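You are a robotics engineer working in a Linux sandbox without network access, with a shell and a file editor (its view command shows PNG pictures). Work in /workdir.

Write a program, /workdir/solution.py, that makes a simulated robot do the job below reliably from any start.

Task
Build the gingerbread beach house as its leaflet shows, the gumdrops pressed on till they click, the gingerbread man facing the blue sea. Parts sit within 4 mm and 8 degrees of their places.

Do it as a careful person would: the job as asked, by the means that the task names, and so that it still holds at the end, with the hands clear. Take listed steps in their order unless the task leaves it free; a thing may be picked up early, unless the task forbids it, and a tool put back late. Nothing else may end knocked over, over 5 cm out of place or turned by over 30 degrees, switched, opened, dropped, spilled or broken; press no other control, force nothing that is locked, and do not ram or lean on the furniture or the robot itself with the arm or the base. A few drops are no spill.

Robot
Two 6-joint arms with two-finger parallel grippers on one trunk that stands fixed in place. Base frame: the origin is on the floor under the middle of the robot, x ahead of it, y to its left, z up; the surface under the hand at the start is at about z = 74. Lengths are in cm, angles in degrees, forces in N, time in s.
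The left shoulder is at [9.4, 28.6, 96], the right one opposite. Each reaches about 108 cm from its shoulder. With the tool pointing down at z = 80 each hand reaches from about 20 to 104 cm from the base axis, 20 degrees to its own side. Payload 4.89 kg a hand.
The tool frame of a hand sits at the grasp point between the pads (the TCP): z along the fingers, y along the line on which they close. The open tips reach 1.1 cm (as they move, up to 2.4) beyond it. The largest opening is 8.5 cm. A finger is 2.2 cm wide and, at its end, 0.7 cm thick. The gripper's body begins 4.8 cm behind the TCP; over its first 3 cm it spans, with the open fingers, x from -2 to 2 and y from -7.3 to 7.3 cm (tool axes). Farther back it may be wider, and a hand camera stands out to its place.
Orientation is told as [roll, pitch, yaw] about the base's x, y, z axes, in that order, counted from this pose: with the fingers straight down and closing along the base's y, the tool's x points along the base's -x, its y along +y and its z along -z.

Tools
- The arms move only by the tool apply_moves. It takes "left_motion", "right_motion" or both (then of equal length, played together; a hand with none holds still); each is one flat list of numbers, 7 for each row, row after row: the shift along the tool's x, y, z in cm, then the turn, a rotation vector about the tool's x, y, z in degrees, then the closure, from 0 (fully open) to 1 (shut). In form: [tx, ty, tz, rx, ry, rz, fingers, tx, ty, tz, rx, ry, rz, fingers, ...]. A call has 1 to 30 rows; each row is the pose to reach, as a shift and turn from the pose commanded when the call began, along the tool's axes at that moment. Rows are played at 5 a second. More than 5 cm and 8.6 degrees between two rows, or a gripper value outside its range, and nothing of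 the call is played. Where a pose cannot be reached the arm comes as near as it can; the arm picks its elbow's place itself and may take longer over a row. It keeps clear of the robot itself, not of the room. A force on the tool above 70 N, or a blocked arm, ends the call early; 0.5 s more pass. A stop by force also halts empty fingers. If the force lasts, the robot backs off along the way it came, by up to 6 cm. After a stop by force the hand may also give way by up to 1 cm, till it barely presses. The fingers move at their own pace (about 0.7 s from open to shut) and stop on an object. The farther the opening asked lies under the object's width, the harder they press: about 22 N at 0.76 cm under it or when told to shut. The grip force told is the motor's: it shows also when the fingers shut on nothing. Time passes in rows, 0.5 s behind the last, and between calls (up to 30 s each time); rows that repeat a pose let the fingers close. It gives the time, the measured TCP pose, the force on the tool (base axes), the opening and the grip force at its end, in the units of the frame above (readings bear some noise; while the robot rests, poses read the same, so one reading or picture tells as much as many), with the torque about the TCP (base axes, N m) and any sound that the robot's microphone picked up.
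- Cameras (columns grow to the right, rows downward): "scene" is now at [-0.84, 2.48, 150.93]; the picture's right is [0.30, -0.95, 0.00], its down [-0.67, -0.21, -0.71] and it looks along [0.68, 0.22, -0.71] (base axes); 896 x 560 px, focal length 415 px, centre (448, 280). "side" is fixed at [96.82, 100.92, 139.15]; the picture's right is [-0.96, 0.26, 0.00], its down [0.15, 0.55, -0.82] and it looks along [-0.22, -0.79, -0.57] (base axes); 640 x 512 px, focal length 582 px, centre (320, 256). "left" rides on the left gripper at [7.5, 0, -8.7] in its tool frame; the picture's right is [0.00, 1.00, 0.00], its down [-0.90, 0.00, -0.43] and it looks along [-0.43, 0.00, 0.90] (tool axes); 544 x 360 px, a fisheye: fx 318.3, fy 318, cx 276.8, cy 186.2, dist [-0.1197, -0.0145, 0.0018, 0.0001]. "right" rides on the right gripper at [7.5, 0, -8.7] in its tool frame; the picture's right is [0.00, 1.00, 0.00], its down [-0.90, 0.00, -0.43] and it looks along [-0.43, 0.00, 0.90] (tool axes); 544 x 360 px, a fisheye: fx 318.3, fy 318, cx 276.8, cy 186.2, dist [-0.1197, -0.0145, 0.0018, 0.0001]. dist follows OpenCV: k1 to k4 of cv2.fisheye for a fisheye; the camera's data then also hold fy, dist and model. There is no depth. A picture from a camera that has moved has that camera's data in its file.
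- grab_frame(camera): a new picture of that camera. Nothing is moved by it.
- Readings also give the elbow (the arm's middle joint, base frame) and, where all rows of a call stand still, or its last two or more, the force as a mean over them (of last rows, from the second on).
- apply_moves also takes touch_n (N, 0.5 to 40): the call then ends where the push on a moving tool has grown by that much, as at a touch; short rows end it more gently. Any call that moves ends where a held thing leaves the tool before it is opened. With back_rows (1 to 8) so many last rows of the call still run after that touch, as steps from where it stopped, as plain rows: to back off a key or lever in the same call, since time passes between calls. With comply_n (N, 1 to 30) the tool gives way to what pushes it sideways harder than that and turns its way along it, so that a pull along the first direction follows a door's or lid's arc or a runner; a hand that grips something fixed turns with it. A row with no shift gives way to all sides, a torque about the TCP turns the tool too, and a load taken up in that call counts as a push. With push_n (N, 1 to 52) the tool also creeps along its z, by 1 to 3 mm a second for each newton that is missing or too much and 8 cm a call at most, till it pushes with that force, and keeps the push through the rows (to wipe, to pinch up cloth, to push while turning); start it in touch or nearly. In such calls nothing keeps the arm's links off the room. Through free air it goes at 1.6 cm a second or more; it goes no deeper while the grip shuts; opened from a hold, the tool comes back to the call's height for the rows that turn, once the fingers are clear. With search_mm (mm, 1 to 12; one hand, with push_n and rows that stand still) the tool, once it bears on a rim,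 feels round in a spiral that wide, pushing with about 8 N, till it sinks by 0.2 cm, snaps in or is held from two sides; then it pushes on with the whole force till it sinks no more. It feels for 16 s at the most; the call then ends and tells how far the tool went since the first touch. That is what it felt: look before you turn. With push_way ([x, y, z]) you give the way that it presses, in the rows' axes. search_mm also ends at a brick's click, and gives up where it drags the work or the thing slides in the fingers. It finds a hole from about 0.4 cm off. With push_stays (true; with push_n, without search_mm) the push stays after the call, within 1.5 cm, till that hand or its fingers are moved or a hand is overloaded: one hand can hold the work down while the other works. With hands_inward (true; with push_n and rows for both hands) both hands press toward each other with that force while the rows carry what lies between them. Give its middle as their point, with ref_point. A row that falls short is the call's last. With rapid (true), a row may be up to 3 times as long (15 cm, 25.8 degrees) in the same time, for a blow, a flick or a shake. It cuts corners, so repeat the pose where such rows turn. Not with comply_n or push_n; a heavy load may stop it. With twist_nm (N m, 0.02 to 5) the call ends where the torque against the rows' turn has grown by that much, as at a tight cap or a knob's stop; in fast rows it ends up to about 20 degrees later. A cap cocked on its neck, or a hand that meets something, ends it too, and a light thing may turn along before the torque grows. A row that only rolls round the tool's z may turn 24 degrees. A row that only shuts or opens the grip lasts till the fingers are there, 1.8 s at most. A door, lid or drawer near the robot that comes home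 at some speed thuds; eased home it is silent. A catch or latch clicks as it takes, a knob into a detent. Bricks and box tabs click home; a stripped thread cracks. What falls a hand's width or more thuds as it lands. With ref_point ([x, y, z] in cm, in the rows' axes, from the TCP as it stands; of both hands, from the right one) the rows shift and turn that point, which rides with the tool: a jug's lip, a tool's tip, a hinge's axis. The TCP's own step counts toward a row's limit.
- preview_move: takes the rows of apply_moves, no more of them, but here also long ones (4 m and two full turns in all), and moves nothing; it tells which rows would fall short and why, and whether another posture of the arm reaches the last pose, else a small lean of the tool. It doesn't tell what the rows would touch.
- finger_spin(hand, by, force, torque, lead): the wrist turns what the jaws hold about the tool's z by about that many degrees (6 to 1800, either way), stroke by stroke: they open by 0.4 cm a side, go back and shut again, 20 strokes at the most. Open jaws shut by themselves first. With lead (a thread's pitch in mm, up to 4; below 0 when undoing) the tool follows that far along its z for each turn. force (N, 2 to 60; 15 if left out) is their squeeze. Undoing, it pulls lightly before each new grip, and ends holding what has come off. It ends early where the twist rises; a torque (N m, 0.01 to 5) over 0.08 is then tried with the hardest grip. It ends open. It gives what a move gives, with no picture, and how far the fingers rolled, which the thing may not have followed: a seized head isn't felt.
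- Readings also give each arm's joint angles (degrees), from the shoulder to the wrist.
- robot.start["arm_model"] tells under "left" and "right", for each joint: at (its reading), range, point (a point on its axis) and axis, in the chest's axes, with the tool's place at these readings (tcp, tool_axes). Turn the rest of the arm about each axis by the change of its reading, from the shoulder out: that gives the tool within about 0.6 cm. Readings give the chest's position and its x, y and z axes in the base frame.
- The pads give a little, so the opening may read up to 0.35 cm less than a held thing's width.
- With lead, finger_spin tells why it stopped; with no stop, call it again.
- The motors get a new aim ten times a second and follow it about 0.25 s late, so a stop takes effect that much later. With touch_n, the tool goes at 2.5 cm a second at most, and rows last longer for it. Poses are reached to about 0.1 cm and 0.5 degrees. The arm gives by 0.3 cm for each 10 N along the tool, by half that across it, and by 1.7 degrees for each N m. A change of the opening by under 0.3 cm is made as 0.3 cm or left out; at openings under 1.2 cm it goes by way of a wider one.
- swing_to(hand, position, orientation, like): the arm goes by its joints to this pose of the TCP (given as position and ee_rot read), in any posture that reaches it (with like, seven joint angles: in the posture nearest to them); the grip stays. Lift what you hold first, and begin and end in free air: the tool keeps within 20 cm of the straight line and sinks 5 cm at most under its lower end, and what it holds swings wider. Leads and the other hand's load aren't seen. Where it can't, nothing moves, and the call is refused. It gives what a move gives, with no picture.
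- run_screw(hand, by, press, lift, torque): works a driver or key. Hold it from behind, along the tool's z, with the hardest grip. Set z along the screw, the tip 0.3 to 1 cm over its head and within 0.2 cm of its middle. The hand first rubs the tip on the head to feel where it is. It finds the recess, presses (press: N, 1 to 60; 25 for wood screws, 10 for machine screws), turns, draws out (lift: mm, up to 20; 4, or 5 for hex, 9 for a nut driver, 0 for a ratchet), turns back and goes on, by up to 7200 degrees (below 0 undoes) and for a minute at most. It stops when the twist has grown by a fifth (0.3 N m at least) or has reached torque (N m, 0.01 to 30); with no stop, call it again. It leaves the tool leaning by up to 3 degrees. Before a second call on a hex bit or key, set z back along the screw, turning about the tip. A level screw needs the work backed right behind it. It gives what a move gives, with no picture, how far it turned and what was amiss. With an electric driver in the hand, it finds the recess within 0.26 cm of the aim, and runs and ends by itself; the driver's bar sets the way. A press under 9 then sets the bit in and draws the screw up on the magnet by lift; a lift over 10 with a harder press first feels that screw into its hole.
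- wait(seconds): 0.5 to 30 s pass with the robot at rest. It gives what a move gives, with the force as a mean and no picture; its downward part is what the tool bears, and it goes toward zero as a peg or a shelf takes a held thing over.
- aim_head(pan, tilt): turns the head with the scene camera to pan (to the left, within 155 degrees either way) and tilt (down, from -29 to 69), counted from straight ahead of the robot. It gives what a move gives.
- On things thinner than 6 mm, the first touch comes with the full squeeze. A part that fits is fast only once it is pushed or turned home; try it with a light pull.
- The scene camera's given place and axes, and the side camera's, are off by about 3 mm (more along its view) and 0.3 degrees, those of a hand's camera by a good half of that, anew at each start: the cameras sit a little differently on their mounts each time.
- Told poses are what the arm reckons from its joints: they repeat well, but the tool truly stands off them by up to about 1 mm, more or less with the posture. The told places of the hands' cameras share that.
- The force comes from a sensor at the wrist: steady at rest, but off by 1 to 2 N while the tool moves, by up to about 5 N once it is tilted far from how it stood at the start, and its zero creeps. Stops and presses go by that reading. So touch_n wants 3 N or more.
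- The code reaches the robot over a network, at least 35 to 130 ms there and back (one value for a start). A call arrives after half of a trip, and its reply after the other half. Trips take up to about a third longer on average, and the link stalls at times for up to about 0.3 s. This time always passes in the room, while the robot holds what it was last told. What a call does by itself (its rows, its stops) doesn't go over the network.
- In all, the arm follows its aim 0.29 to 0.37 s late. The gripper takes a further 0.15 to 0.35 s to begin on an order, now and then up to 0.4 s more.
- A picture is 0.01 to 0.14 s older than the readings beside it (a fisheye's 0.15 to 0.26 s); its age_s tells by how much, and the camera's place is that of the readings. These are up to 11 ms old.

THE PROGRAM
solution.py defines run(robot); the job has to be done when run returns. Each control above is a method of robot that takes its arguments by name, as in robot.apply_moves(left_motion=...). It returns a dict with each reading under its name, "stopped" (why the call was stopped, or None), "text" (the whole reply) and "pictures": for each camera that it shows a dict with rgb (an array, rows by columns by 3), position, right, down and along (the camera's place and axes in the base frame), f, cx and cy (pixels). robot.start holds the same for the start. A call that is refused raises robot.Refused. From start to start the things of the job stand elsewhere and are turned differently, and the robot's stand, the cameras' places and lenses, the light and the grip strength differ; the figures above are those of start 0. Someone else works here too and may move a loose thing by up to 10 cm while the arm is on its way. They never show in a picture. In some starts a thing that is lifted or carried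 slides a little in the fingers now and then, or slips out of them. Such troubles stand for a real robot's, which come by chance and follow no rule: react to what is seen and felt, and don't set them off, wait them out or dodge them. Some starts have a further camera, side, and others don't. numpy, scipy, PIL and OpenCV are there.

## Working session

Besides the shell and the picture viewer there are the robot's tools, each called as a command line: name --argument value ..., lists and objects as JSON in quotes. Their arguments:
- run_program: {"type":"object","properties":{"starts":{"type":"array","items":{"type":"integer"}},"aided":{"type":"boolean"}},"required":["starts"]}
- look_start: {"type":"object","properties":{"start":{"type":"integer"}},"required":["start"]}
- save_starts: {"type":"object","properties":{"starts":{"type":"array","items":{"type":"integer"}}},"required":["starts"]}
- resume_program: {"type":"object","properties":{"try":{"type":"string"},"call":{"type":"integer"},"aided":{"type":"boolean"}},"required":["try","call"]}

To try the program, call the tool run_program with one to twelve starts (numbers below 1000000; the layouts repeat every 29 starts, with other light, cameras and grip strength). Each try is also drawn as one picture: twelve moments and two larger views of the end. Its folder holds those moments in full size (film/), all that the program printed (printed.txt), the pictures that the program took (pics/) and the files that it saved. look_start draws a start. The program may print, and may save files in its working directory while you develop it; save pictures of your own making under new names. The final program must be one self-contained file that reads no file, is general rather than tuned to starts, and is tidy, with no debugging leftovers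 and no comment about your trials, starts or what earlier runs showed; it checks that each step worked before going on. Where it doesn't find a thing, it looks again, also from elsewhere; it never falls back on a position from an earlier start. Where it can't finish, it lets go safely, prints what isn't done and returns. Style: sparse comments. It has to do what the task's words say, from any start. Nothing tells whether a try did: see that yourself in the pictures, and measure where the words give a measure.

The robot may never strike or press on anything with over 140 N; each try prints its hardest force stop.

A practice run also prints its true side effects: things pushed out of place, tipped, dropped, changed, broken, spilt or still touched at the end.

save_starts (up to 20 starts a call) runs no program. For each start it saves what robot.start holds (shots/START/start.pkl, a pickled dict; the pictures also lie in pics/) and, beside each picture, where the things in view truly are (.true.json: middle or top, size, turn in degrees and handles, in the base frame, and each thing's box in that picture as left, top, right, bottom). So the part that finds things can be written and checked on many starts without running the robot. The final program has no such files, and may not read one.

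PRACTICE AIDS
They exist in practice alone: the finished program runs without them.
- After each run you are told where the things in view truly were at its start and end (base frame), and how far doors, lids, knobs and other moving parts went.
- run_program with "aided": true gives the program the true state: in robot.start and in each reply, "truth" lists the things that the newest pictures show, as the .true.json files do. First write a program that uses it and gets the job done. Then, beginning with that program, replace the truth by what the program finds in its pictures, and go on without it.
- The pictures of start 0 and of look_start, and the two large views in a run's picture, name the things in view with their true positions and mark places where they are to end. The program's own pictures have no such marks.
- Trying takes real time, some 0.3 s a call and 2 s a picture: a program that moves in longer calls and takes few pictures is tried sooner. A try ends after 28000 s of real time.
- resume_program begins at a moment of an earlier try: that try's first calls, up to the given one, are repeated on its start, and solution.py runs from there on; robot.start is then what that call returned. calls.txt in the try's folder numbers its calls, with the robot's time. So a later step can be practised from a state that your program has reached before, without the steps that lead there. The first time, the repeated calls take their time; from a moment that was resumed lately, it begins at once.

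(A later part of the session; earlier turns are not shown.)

View /workdir/v/a.png

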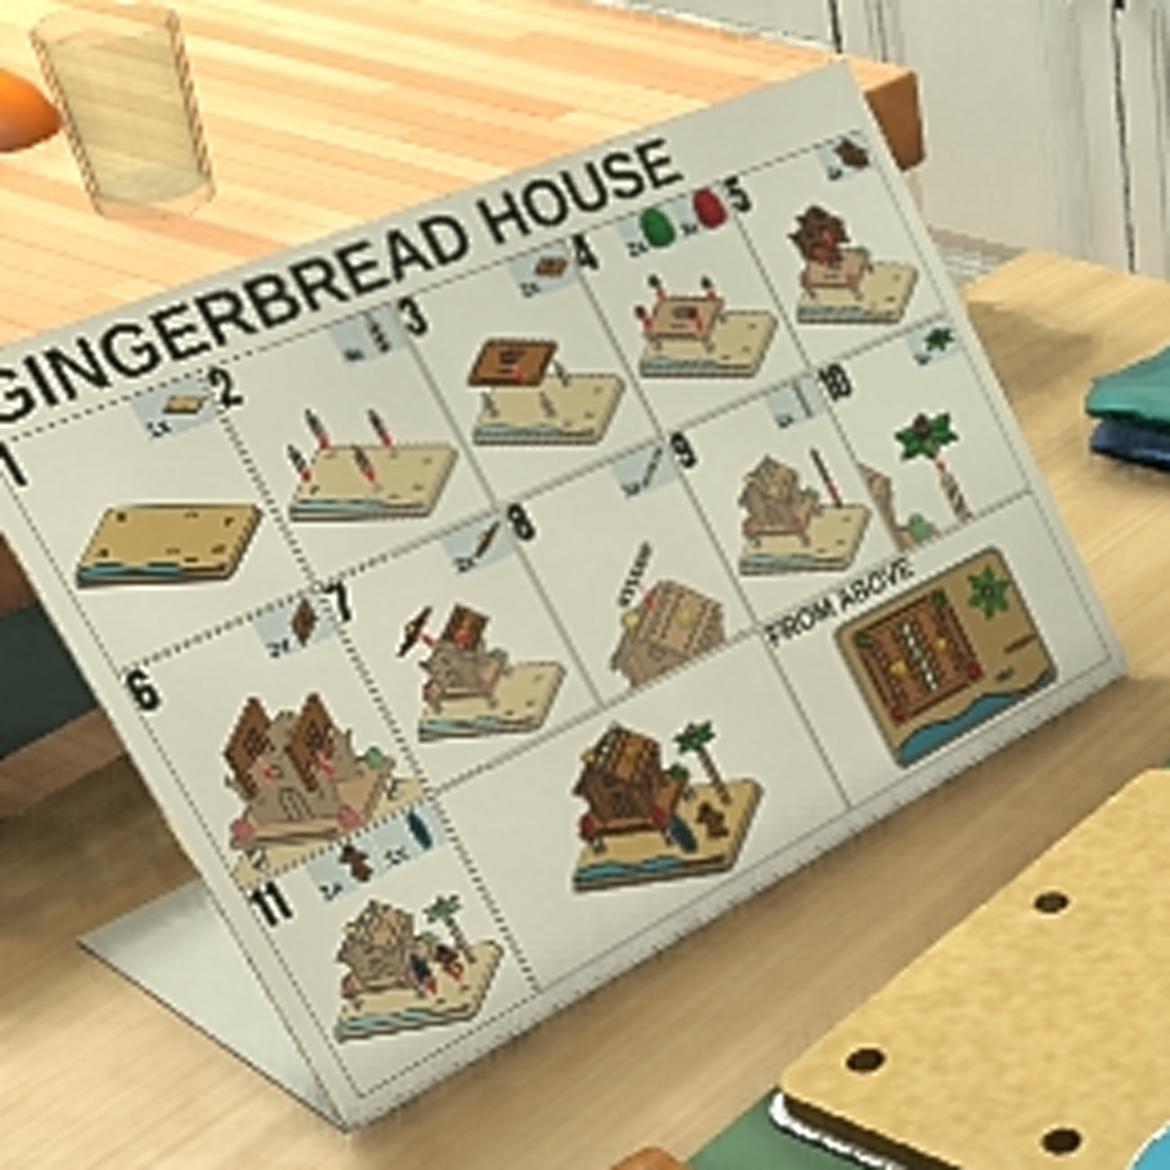

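View /workdir/v/b.png

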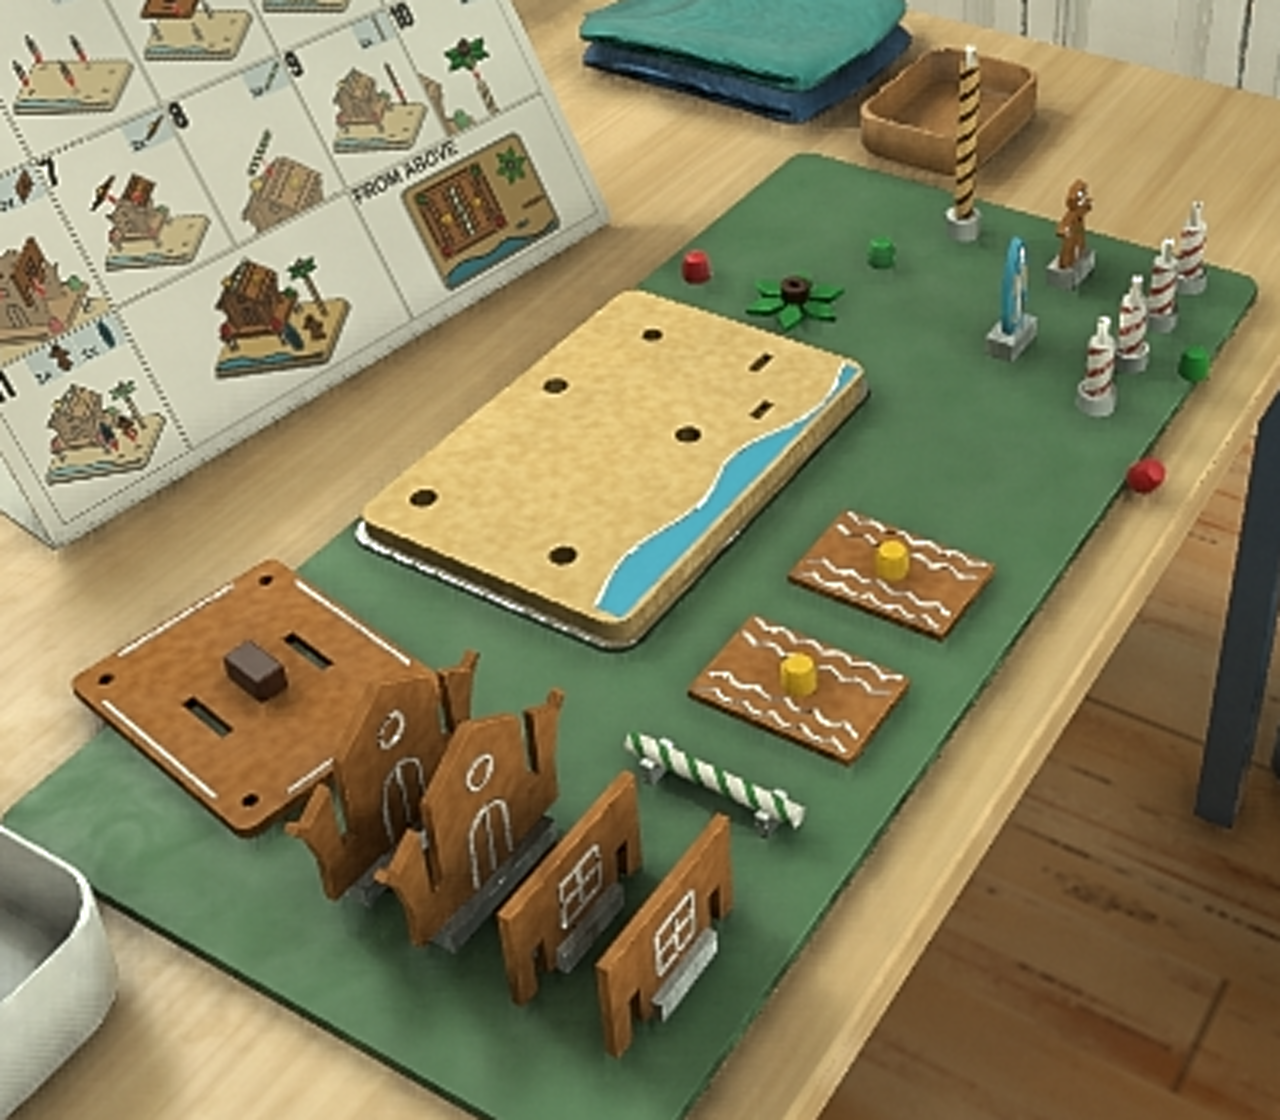

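```bash
cd /workdir; python3 - <<'E'
import json,glob,pickle,os,cv2,numpy as np
for s in list(range(29)):
    d=pickle.load(open(f'shots/{s}/start.pkl','rb'))
    T={}
    for f in glob.glob(f'shots/{s}/pics/*.true.json'):
        for t in json.load(open(f))['things']:
            T[(t['name'],tuple(t['centre']))]=t
    print(s, d['pictures']['side']['position'], ' | '.join(f"{k[0].split()[-1]} {k[1]} {T[k]['yaw']} {T[k]['tilt']}" for k in sorted(T) if k[0].split()[-1] in('deck','roof','top')))
    if s==0: T0=T
    else:
        for k in T:
            if k[0].split()[-1] not in('deck','roof','top') and k not in T0: print('   diff',k)
for g in range(5):
    ims=[]
    for s in range(g*6,g*6+6):
        im=cv2.imread(f'shots/{s}/pics/000_side.png'); cv2.putText(im,str(s),(10,30),0,1,(0,0,255),2); ims.append(im)
    cv2.imwrite(f'v/side{g}.png',np.vstack([np.hstack(ims[:3]),np.hstack(ims[3:])]))
E
```

```text
0 [ 96.82 100.92 139.15] deck (106.4, 33.7, 76.0) 125.0 0 | roof (75.4, 33.8, 75.8) -135.0 0 | roof (81.9, 40.3, 75.8) -135.0 0 | top (74.0, 8.3, 75.6) -54.0 0
1 [111.51  93.88 142.13] deck (106.3, 36.5, 76.0) -135.0 0 | roof (70.8, 35.7, 75.8) 46.0 0 | roof (81.9, 40.3, 75.8) -135.0 0 | top (64.6, 8.6, 75.6) -64.0 0
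2 [ 90.41  95.06 151.42] deck (106.4, 34.2, 76.0) -49.0 0 | roof (75.4, 33.8, 75.8) -135.0 0 | roof (83.3, 39.3, 75.8) -24.0 0 | top (69.1, -3.7, 75.6) 58.0 0
3 [120.52  98.89 187.6 ] deck (106.3, 36.5, 76.0) -135.0 0 | roof (75.4, 33.8, 75.8) -135.0 0 | roof (81.9, 40.3, 75.8) -135.0 0 | top (68.0, 9.8, 75.6) -135.0 0
4 [ 76.8   85.7  171.51] deck (109.4, 34.6, 76.0) 24.0 0 | roof (75.4, 33.8, 75.8) -135.0 0 | roof (77.2, 44.7, 75.8) -38.0 0 | top (75.2, 3.1, 75.6) 95.0 0
5 [ 18.75  -1.03 157.44] deck (106.1, 32.8, 76.0) 147.0 0 | roof (69.2, 28.4, 75.8) 173.0 0 | roof (81.9, 41.3, 75.8) -144.0 0 | top (67.0, -3.7, 75.6) 64.0 0
6 [ 86.45 115.22 185.86] deck (106.3, 43.6, 76.0) -135.0 0 | roof (71.0, 45.3, 75.8) -45.0 0 | roof (81.9, 47.4, 75.8) -135.0 0 | top (69.4, 10.0, 75.6) 149.0 0
   diff ('candy stilt', (59.9, 29.9, 77.9))
   diff ('candy stilt', (56.5, 26.5, 77.9))
   diff ('candy stilt', (53.1, 23.1, 77.9))
   diff ('candy stilt', (49.7, 19.7, 77.9))
   diff ('gingerbread gable', (100.5, 51.5, 79.8))
   diff ('gingerbread wall', (94.0, 58.1, 77.6))
   diff ('gingerbread gable', (97.2, 54.8, 79.8))
   diff ('gingerbread wall', (90.7, 61.3, 77.6))
   diff ('ridge candy', (87.1, 52.6, 76.2))
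   diff ('palm trunk', (61.3, 10.1, 81.6))
   diff ('cookie surfboard', (62.6, 23.0, 78.6))
   diff ('gingerbread man', (56.4, 16.8, 78.3))
7 [ 75.61  98.83 150.84] deck (106.3, 36.5, 76.0) -135.0 0 | roof (75.4, 33.8, 75.8) -135.0 0 | roof (81.9, 40.3, 75.8) -135.0 0 | top (68.0, 9.8, 75.6) -135.0 0
8 [102.82  92.71 154.98] deck (108.3, 34.5, 76.0) 74.0 0 | roof (73.2, 30.1, 75.8) 122.0 0 | roof (81.9, 40.3, 75.8) -135.0 0 | top (66.8, -0.8, 75.6) 7.0 0
9 [ 23.58   8.89 165.1 ] deck (106.3, 36.5, 76.0) -135.0 0 | roof (75.4, 33.8, 75.8) -135.0 0 | roof (83.3, 40.3, 75.8) 32.0 0 | top (67.2, 0.9, 75.6) 58.0 0
10 [  7.42 -14.99 143.5 ] deck (106.3, 36.5, 76.0) -135.0 0 | roof (66.8, 29.4, 75.8) 90.0 0 | roof (81.2, 42.9, 75.8) -117.0 0 | top (66.3, 10.0, 75.6) 146.0 0
11 [110.85 100.8  136.05] deck (108.7, 39.1, 76.0) -52.0 0 | roof (71.6, 37.0, 75.8) -114.0 0 | roof (81.9, 40.3, 75.8) -135.0 0 | top (71.3, 8.3, 75.6) -14.0 0
12 [ 19.29  13.4  165.06] deck (110.1, 36.6, 76.0) 44.0 0 | roof (75.4, 33.8, 75.8) -135.0 0 | roof (76.0, 45.3, 75.8) -45.0 16 | top (71.1, 3.7, 75.6) -70.0 0
13 [ 81.98  90.13 161.41] deck (107.7, 31.9, 76.0) -125.0 0 | roof (75.4, 33.8, 75.8) -135.0 0 | roof (79.1, 42.6, 75.8) -132.0 0 | top (73.0, 2.6, 75.6) -89.0 0
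14 [ 16.49   4.55 156.97] deck (106.2, 33.9, 76.0) -138.0 0 | roof (73.3, 36.8, 75.8) 38.0 0 | roof (81.9, 40.3, 75.8) -135.0 0 | top (69.8, 3.6, 75.6) 24.0 0
15 [126.97  85.46 137.06] deck (106.3, 36.5, 76.0) -135.0 0 | roof (67.6, 33.7, 75.8) 132.0 0 | roof (79.7, 42.8, 75.8) -61.0 0 | top (69.2, -0.1, 75.6) 104.0 0
16 [ 76.47  93.91 159.63] deck (106.2, 35.1, 76.0) -172.0 0 | roof (75.4, 33.8, 75.8) -135.0 0 | roof (81.9, 40.3, 75.8) -135.0 0 | top (78.3, 3.2, 75.6) -160.0 0
17 [ 12.06   2.65 158.72] deck (106.3, 36.5, 76.0) -135.0 0 | roof (72.9, 34.6, 75.8) 31.0 0 | roof (81.9, 40.3, 75.8) -135.0 0 | top (70.8, 8.4, 75.6) 171.0 0
18 [ 73.52 112.58 182.79] deck (106.3, 36.5, 76.0) -135.0 0 | roof (70.5, 37.1, 75.8) -49.0 0 | roof (78.7, 44.6, 75.8) -120.0 0 | top (66.8, 6.2, 75.6) -70.0 0
19 [ 10.74  19.43 159.03] deck (108.8, 38.3, 76.0) -56.0 0 | roof (75.4, 33.8, 75.8) -135.0 0 | roof (82.0, 41.5, 75.8) -37.0 0 | top (65.5, 27.6, 75.6) 95.0 0
20 [114.99  96.03 136.09] deck (107.7, 36.0, 76.0) -136.0 0 | roof (73.3, 33.4, 75.8) 46.0 0 | roof (80.2, 42.7, 75.8) 61.0 0 | top (70.9, 1.3, 75.6) -17.0 0
21 [129.42  76.31 146.76] deck (106.3, 36.5, 76.0) -135.0 0 | roof (75.4, 33.8, 75.8) -135.0 0 | roof (77.5, 44.3, 75.8) -142.0 0 | top (68.0, 9.8, 75.6) -135.0 0
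22 [107.66 100.36 137.97] deck (107.0, 35.0, 76.0) 155.0 0 | roof (71.1, 29.6, 75.8) 12.0 0 | roof (81.9, 40.3, 75.8) -135.0 0 | top (66.5, -1.3, 75.6) -138.0 0
23 [121.61  74.08 152.16] deck (107.2, 32.2, 76.0) -136.0 0 | roof (75.4, 33.8, 75.8) -135.0 0 | roof (78.4, 43.6, 75.8) 63.0 0 | top (68.3, -2.3, 75.6) 165.0 0
24 [ 93.81 123.55 170.5 ] deck (104.9, 32.7, 76.0) -58.0 0 | roof (75.4, 33.8, 75.8) -135.0 0 | roof (81.9, 40.3, 75.8) -135.0 0 | top (76.0, 3.3, 75.6) 141.0 0
25 [136.51 100.52 172.61] deck (106.3, 36.5, 76.0) -135.0 0 | roof (75.4, 33.8, 75.8) -135.0 0 | roof (83.9, 39.6, 75.8) 74.0 0 | top (70.6, 2.0, 75.6) 42.0 0
26 [ 16.72  24.25 159.7 ] deck (106.3, 36.5, 76.0) -135.0 0 | roof (75.4, 33.8, 75.8) -135.0 0 | roof (81.9, 40.3, 75.8) -135.0 0 | top (73.0, -0.2, 75.6) 90.0 0
27 [  4.4   -8.68 141.81] deck (106.3, 36.5, 76.0) -135.0 0 | roof (75.4, 33.8, 75.8) -135.0 0 | roof (81.9, 40.3, 75.8) -135.0 0 | top (75.9, 5.4, 75.6) -8.0 0
28 [ 18.93  16.31 162.77] deck (106.8, 32.0, 76.0) -38.0 0 | roof (75.4, 33.8, 75.8) -135.0 0 | roof (81.9, 40.3, 75.8) -135.0 0 | top (66.8, -1.6, 75.6) 120.0 0
```

View /workdir/v/side0.png

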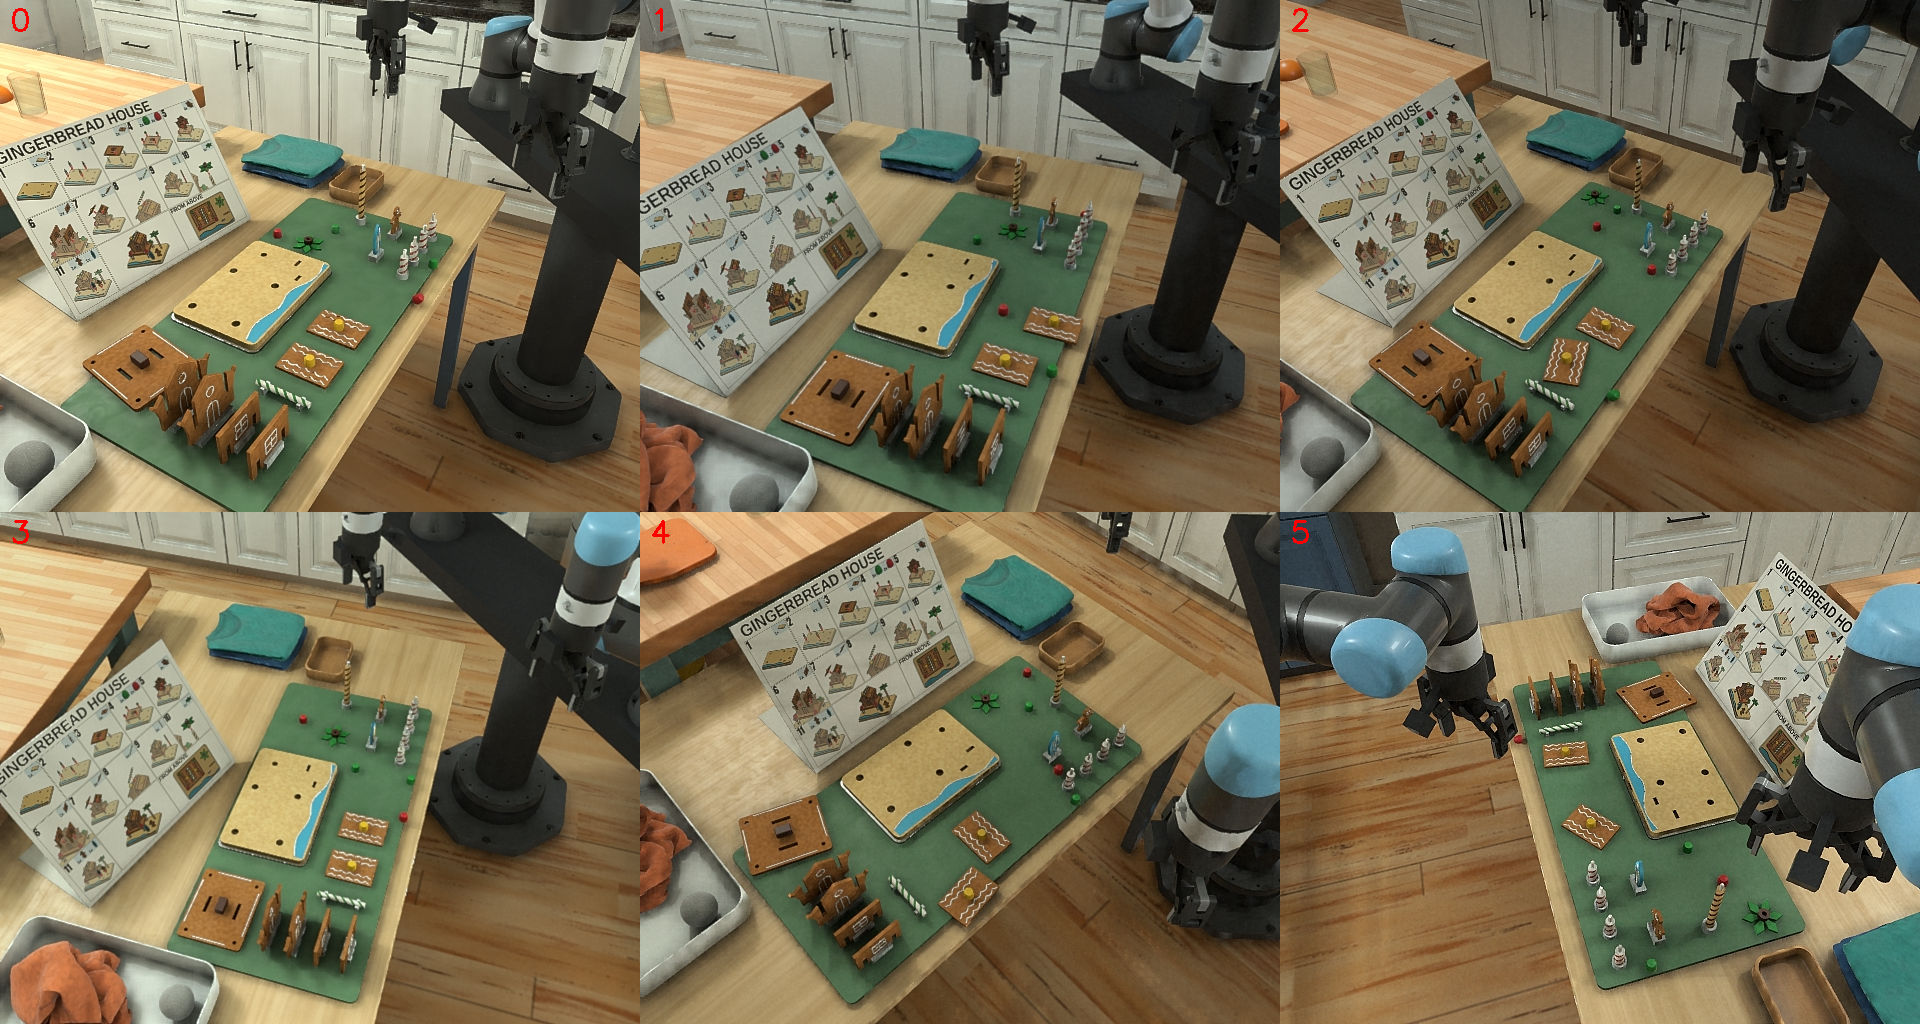

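```bash
cd /workdir; cat > common.py <<'E'
import numpy as np, cv2, pickle, json, glob
def project(p,X):
    X=np.asarray(X,float)-np.asarray(p['position'])
    x=X@np.asarray(p['right']);y=X@np.asarray(p['down']);z=X@np.asarray(p['along'])
    if p.get('model')=='fisheye':
        r=np.hypot(x,y);t=np.arctan2(r,z);k=p['dist'];t2=t*t
        s=t*(1+t2*(k[0]+t2*(k[1]+t2*(k[2]+t2*k[3]))))/np.maximum(r,1e-9)
        return np.stack([p['f']*x*s+p['cx'],p['fy']*y*s+p['cy']],-1)
    return np.stack([p['f']*x/z+p['cx'],p['f']*y/z+p['cy']],-1)
def ortho(p,c,yaw,w,h,z,res):
    a=np.radians(yaw);u=np.array([np.cos(a),np.sin(a),0]);v=np.array([-np.sin(a),np.cos(a),0])
    i,j=np.meshgrid(np.arange(int(w*res)),np.arange(int(h*res)))
    X=np.array([c[0],c[1],z])+((i+.5)/res-w/2)[...,None]*u+(h/2-(j+.5)/res)[...,None]*v
    m=project(p,X).astype(np.float32)
    return cv2.remap(p['rgb'],m[...,0],m[...,1],cv2.INTER_CUBIC)
def start(s): return pickle.load(open(f'shots/{s}/start.pkl','rb'))
def save(n,im): cv2.imwrite(n,im[...,::-1])
E
python3 - <<'E'
from common import *
for g in range(2):
    ims=[]
    for s in range(g*15,g*15+15):
        d=start(s)
        im=ortho(d['pictures']['side'],(80,25),-135,86,52,74.9,7.4).copy(); cv2.putText(im,str(s),(10,30),0,1,(255,0,0),2); ims.append(im)
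    save(f'v/o{g}.png',np.vstack([np.hstack(ims[i*3:i*3+3]) for i in range(5)]))
E
```

```text
(no output)
```

View /workdir/v/o0.png

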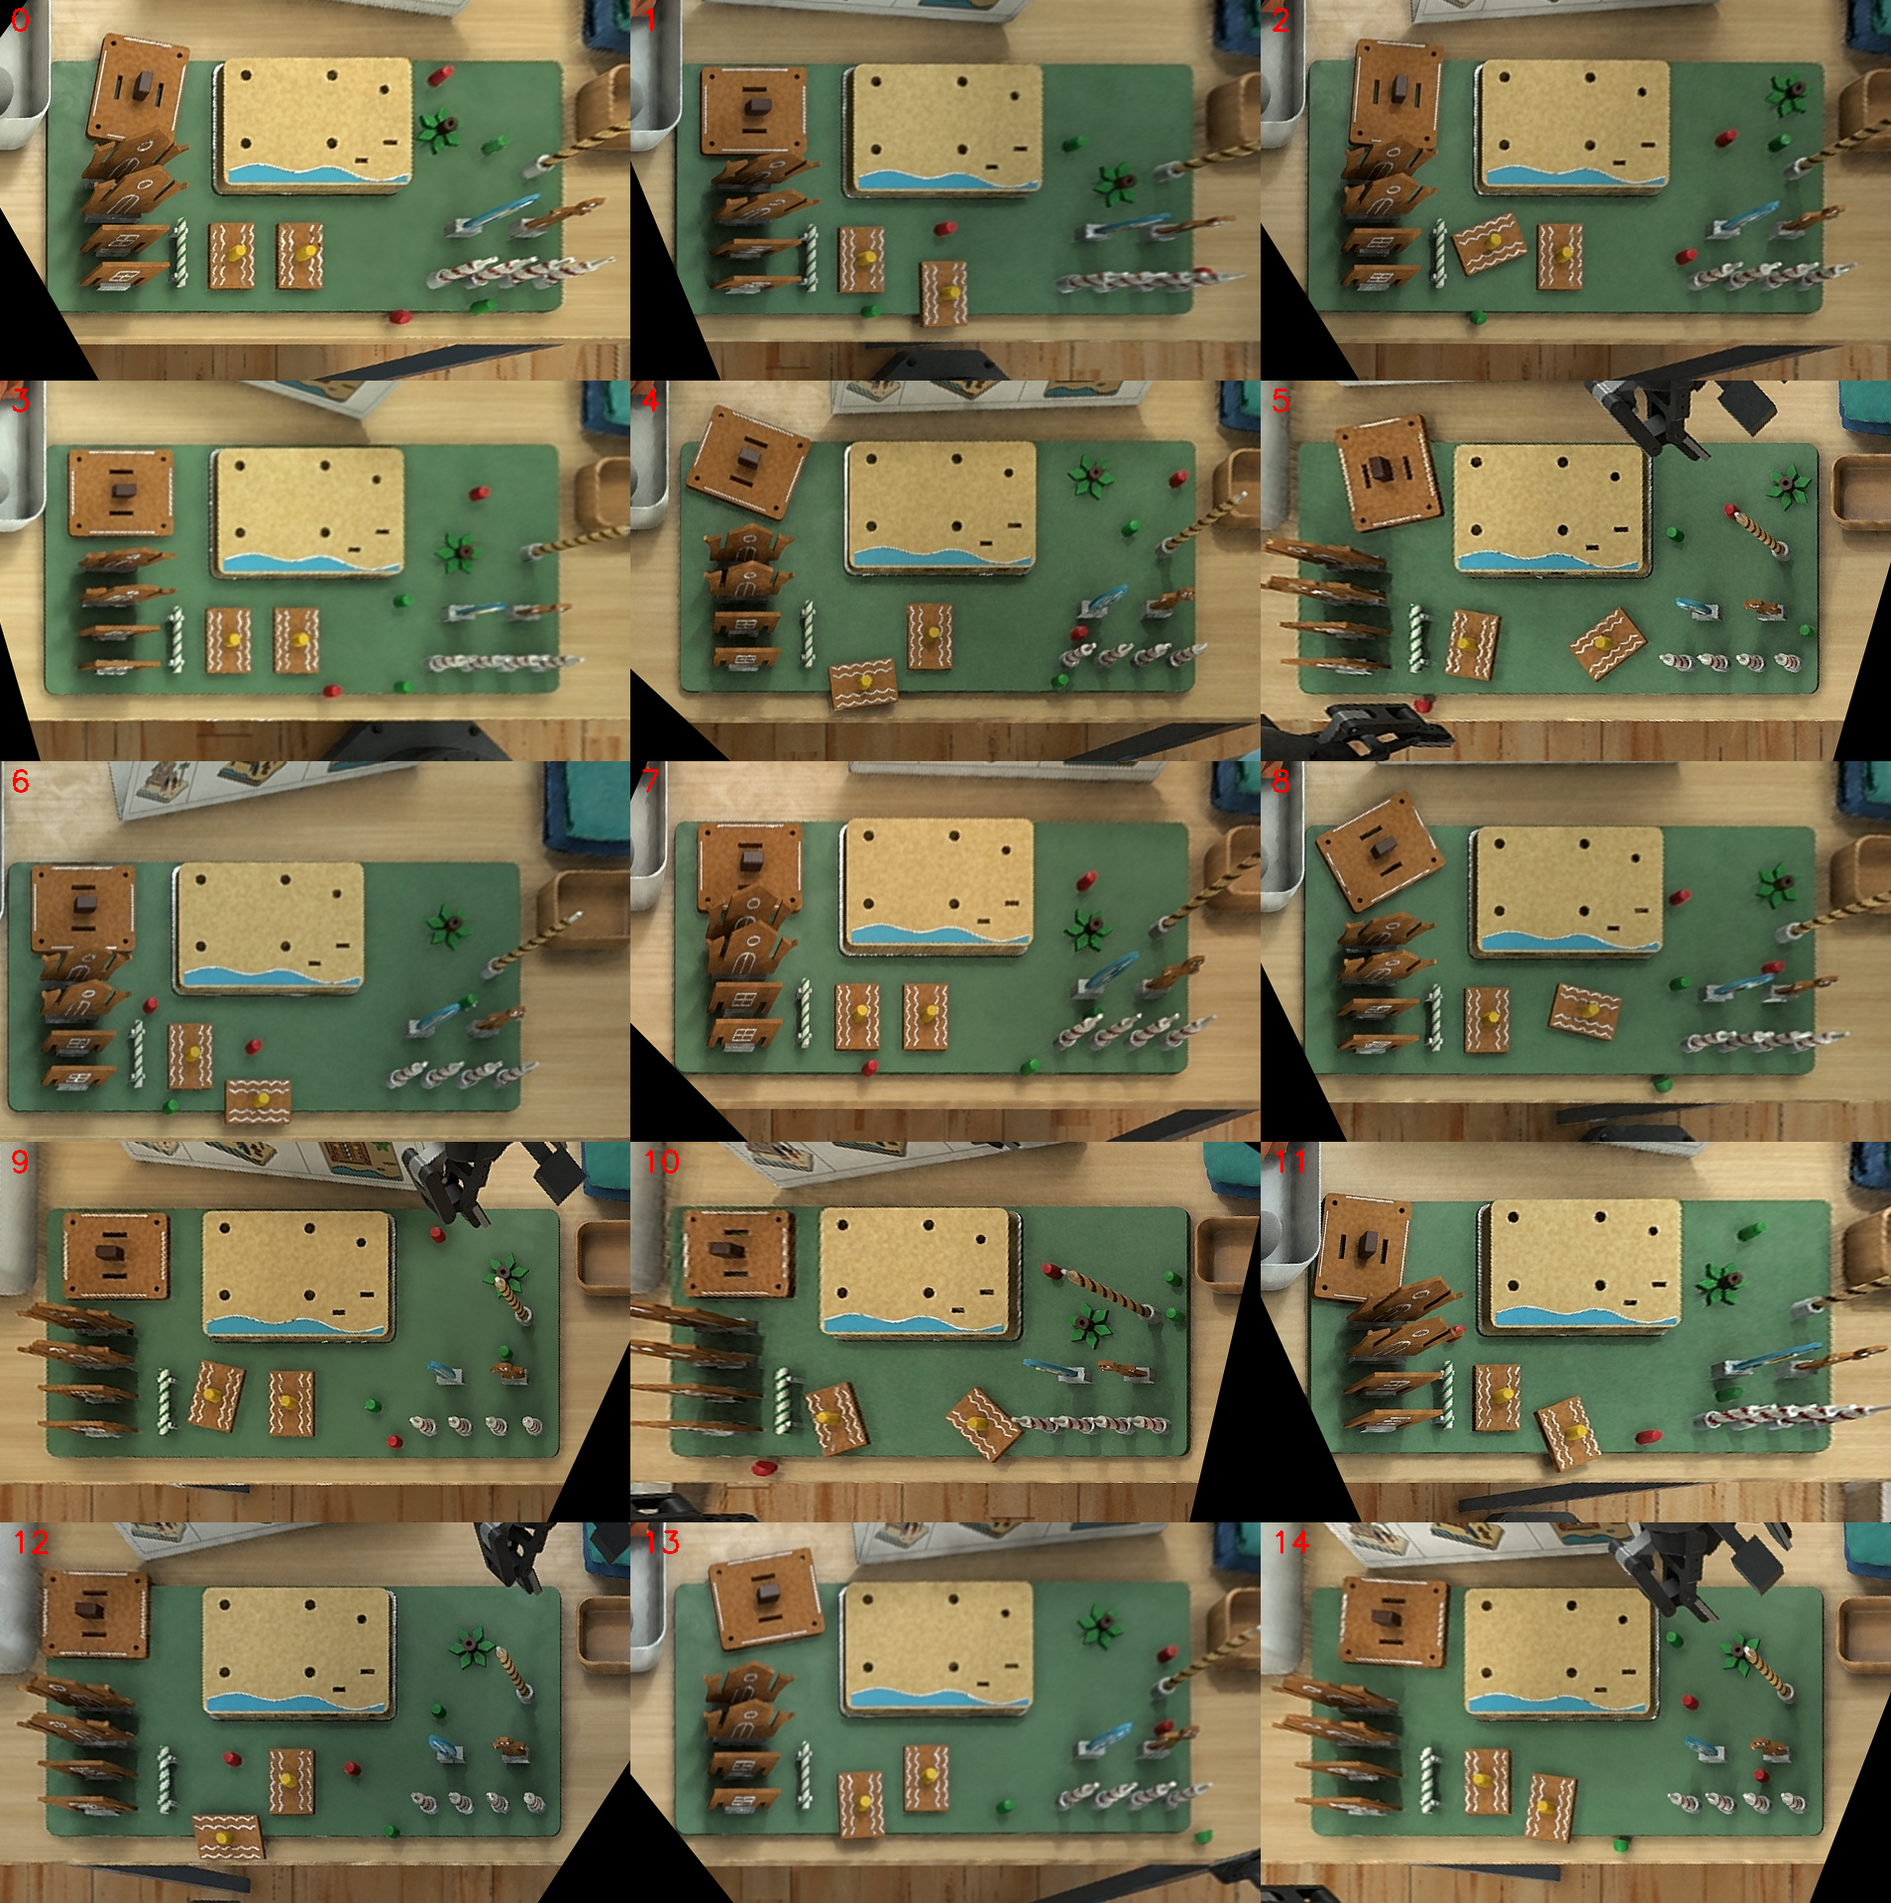

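View /workdir/v/o1.png

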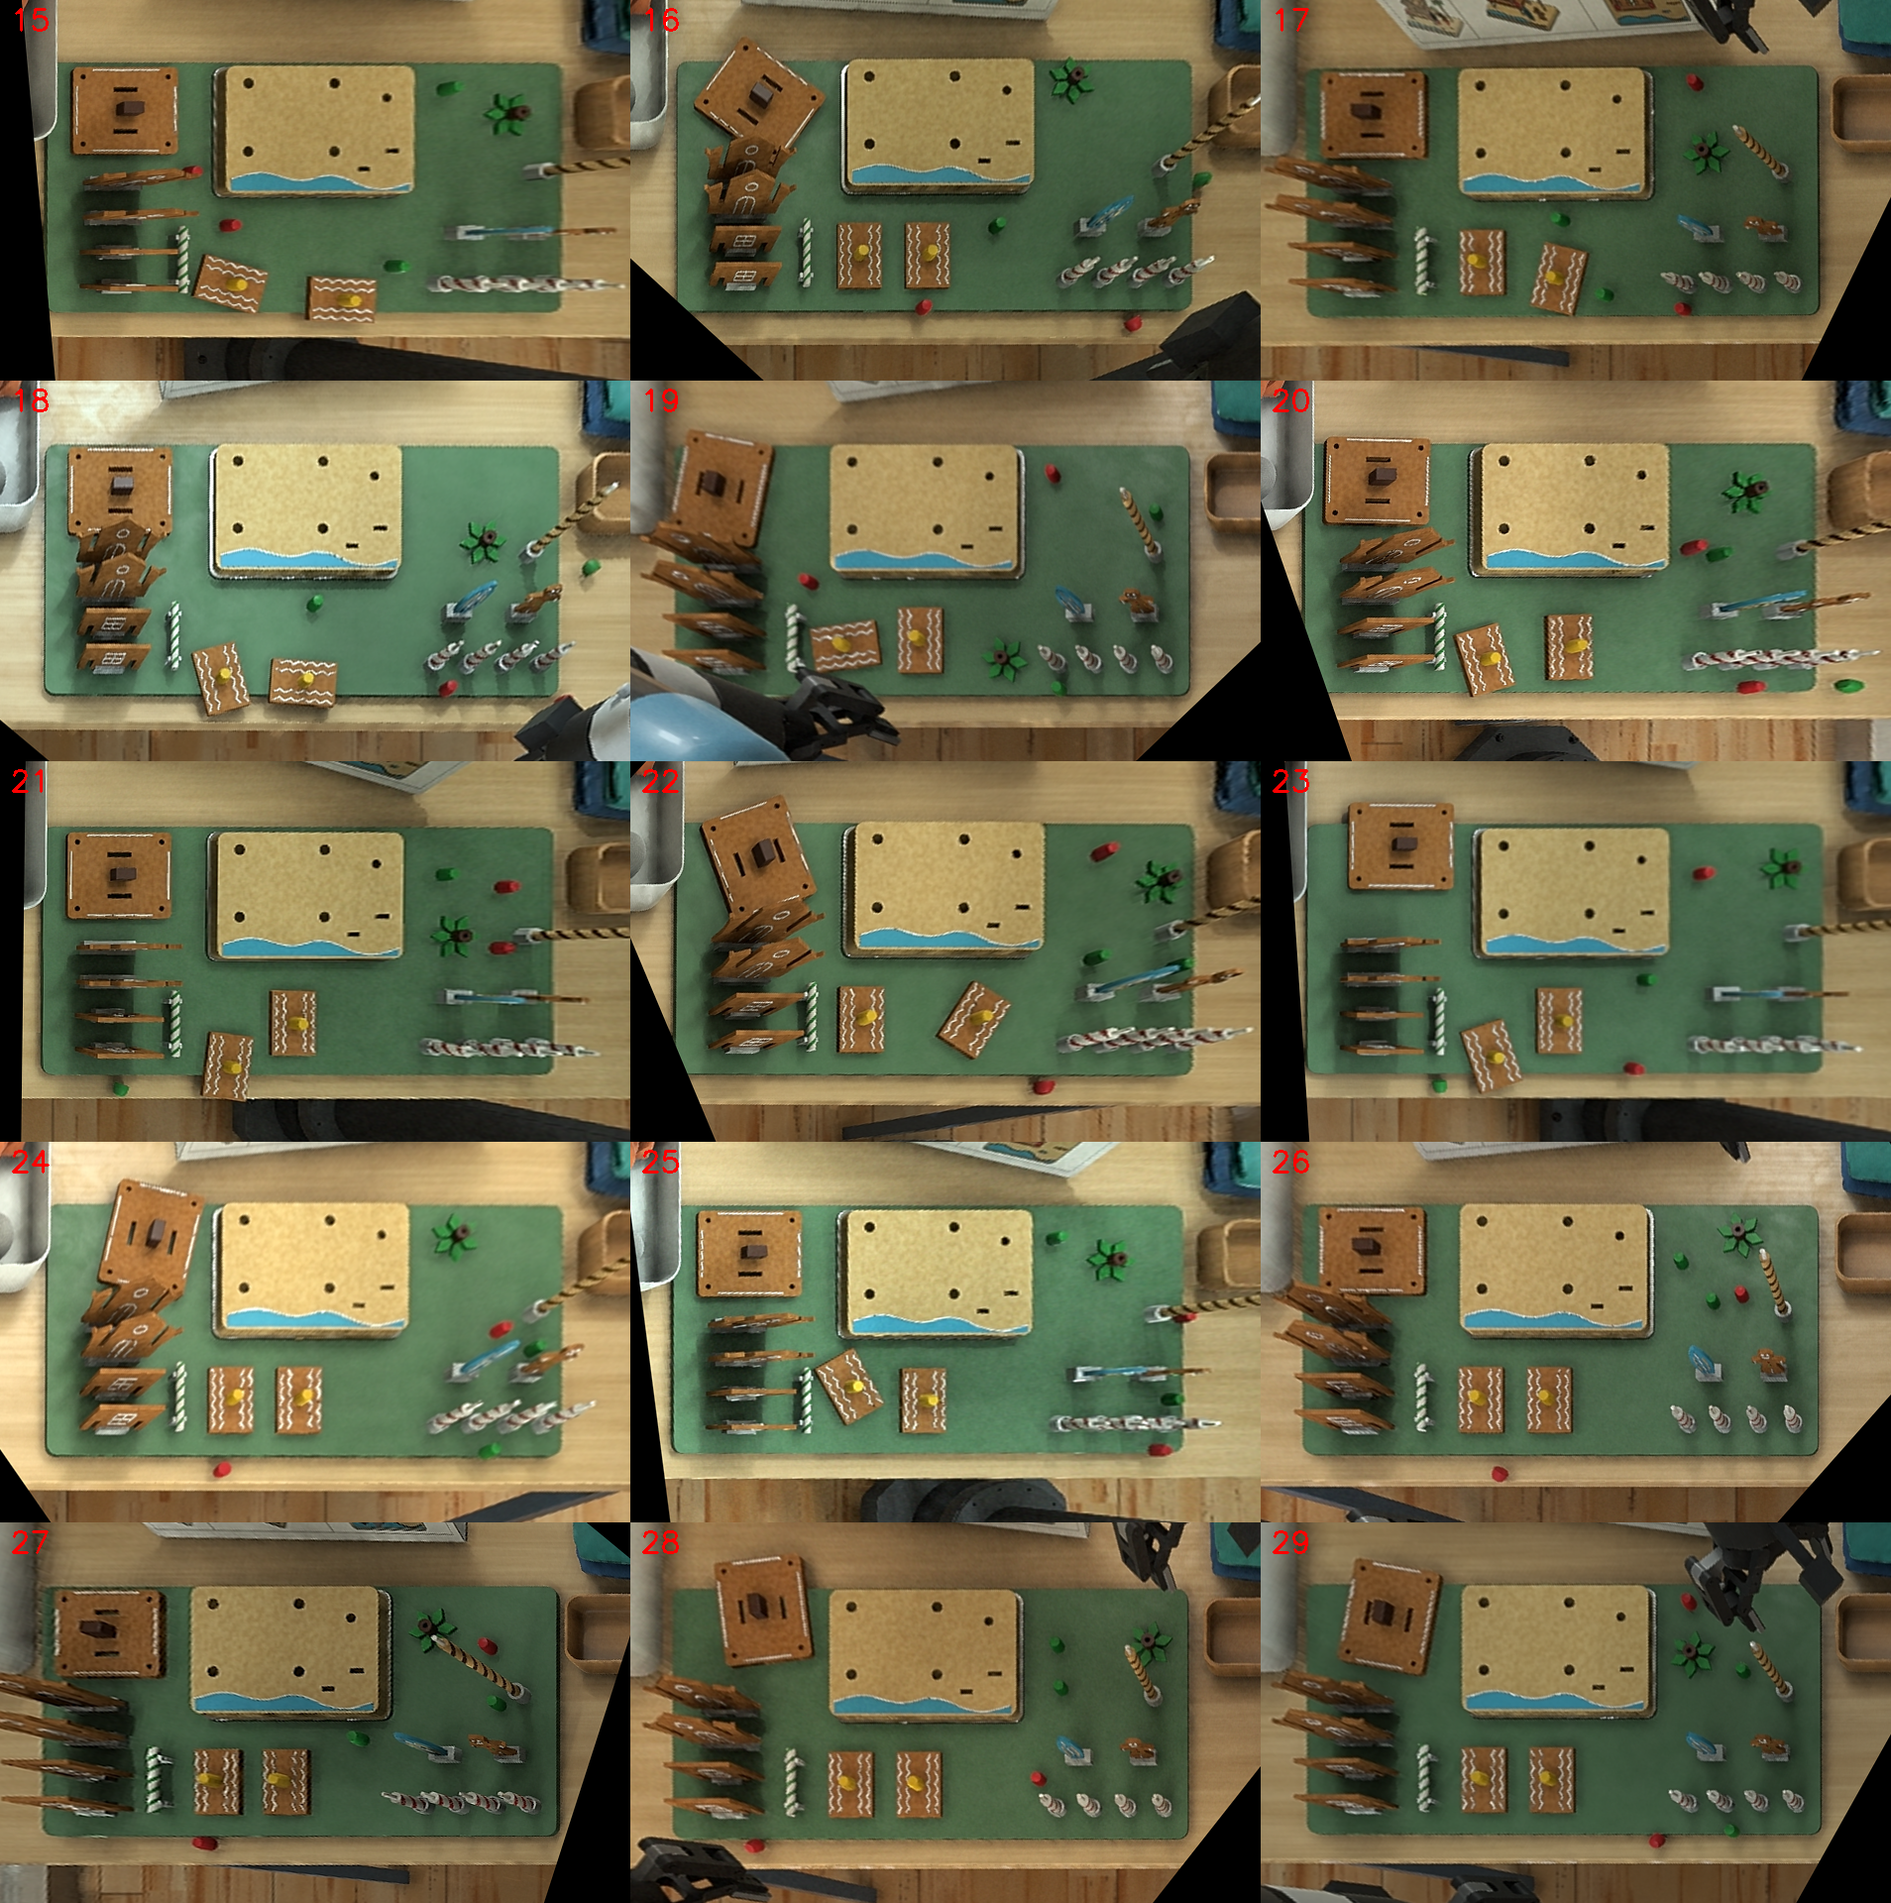

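```bash
cd /workdir; cat > lib0.py <<'E'
import numpy as np, cv2, pickle
from scipy.spatial.transform import Rotation as Rot
R0=np.diag([-1.,1,-1])
def rot(v): return Rot.from_rotvec(np.asarray(v,float),degrees=True).as_matrix()
def rotvec(R): return Rot.from_matrix(R).as_rotvec(degrees=True)
def rz(a): return rot([0,0,a])
def tool(yaw,tilt=0):
    return rz(yaw)@rot([0,-tilt,0])@R0
class Arm:
    def __init__(s,robot,side='left'):
        s.r=robot;s.side=side;s.g=0;s.take(robot.start);s.p,s.R=s.mp,s.mR
    def take(s,o):
        s.o=o;s.mp=np.array(o[s.side+'_position']);s.mR=Rot.from_euler('xyz',o[s.side+'_ee_rot'],degrees=True).as_matrix()@R0
    def go(s,p=None,R=None,g=None,step=4.5,hold=0,**kw):
        p=s.p if p is None else np.array(p,float);R=s.R if R is None else R;g=s.g if g is None else g
        d=s.R.T@(p-s.p);w=rotvec(s.R.T@R)
        n=max(1,int(np.ceil(max(np.linalg.norm(d)/step,np.linalg.norm(w)/8))))
        rows=[[*(d*i/n),*(w*i/n),g] for i in range(1,n+1)]+[[*d,*w,g]]*hold
        o=s.r.apply_moves(**{s.side+'_motion':[float(x) for r in rows for x in r]},**kw)
        s.take(o);s.g=g
        if o['stopped']: s.p,s.R=s.mp,s.mR
        else: s.p,s.R=p,R
        print('go',np.round(p,2),'->',s.mp,np.round(rotvec(s.mR@R.T),1),o['stopped'],o[s.side+'_force'],o[s.side+'_grip_width'],o['clock'],list(o.get('pictures',{})))
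        return o
E
cat lib0.py > solution.py; cat >> solution.py <<'E'
def run(robot):
    L=Arm(robot);Rr=Arm(robot,'right')
    Rr.go([45,-35,110])
    P=[]
    def snap(c='left'):
        o=robot.grab_frame(camera=c);P.append((o['pictures'][c],o.get('truth'),L.mp,L.mR));return o
    o=L.go([62,25,100],tool(-45),hold=2);print(o['text']);print({k:v for k,v in o.items() if k not in('pictures','text')})
    o=snap();print(o['text']);print({k:v for k,v in o.items() if k not in('pictures','text')})
    snap('scene')
    for p,y,t in [([84,20,95],-45,0),([90,20,100],-45,40),([82,12,100],-45,40),([95,22,92],-45,40),([88,14,92],-45,40),([81,7,92],-45,40),([85,20,98],-45,0),([58,20,86],-45,0),([61,13,88],-45,0),([72,8,92],-45,0),([72,8,82],-45,0),([72,8,95],-45,0),([82,40,95],-45,0),([82,40,82],-45,0),([82,40,92],-45,0),([92,52,88],-45,10),([98,46,90],-45,25),([102,36,92],-10,35)]:
        L.go(p,tool(y,t),hold=2);snap()
    pickle.dump(P,open('P.pkl','wb'))
E
```

```text
(no output)
```

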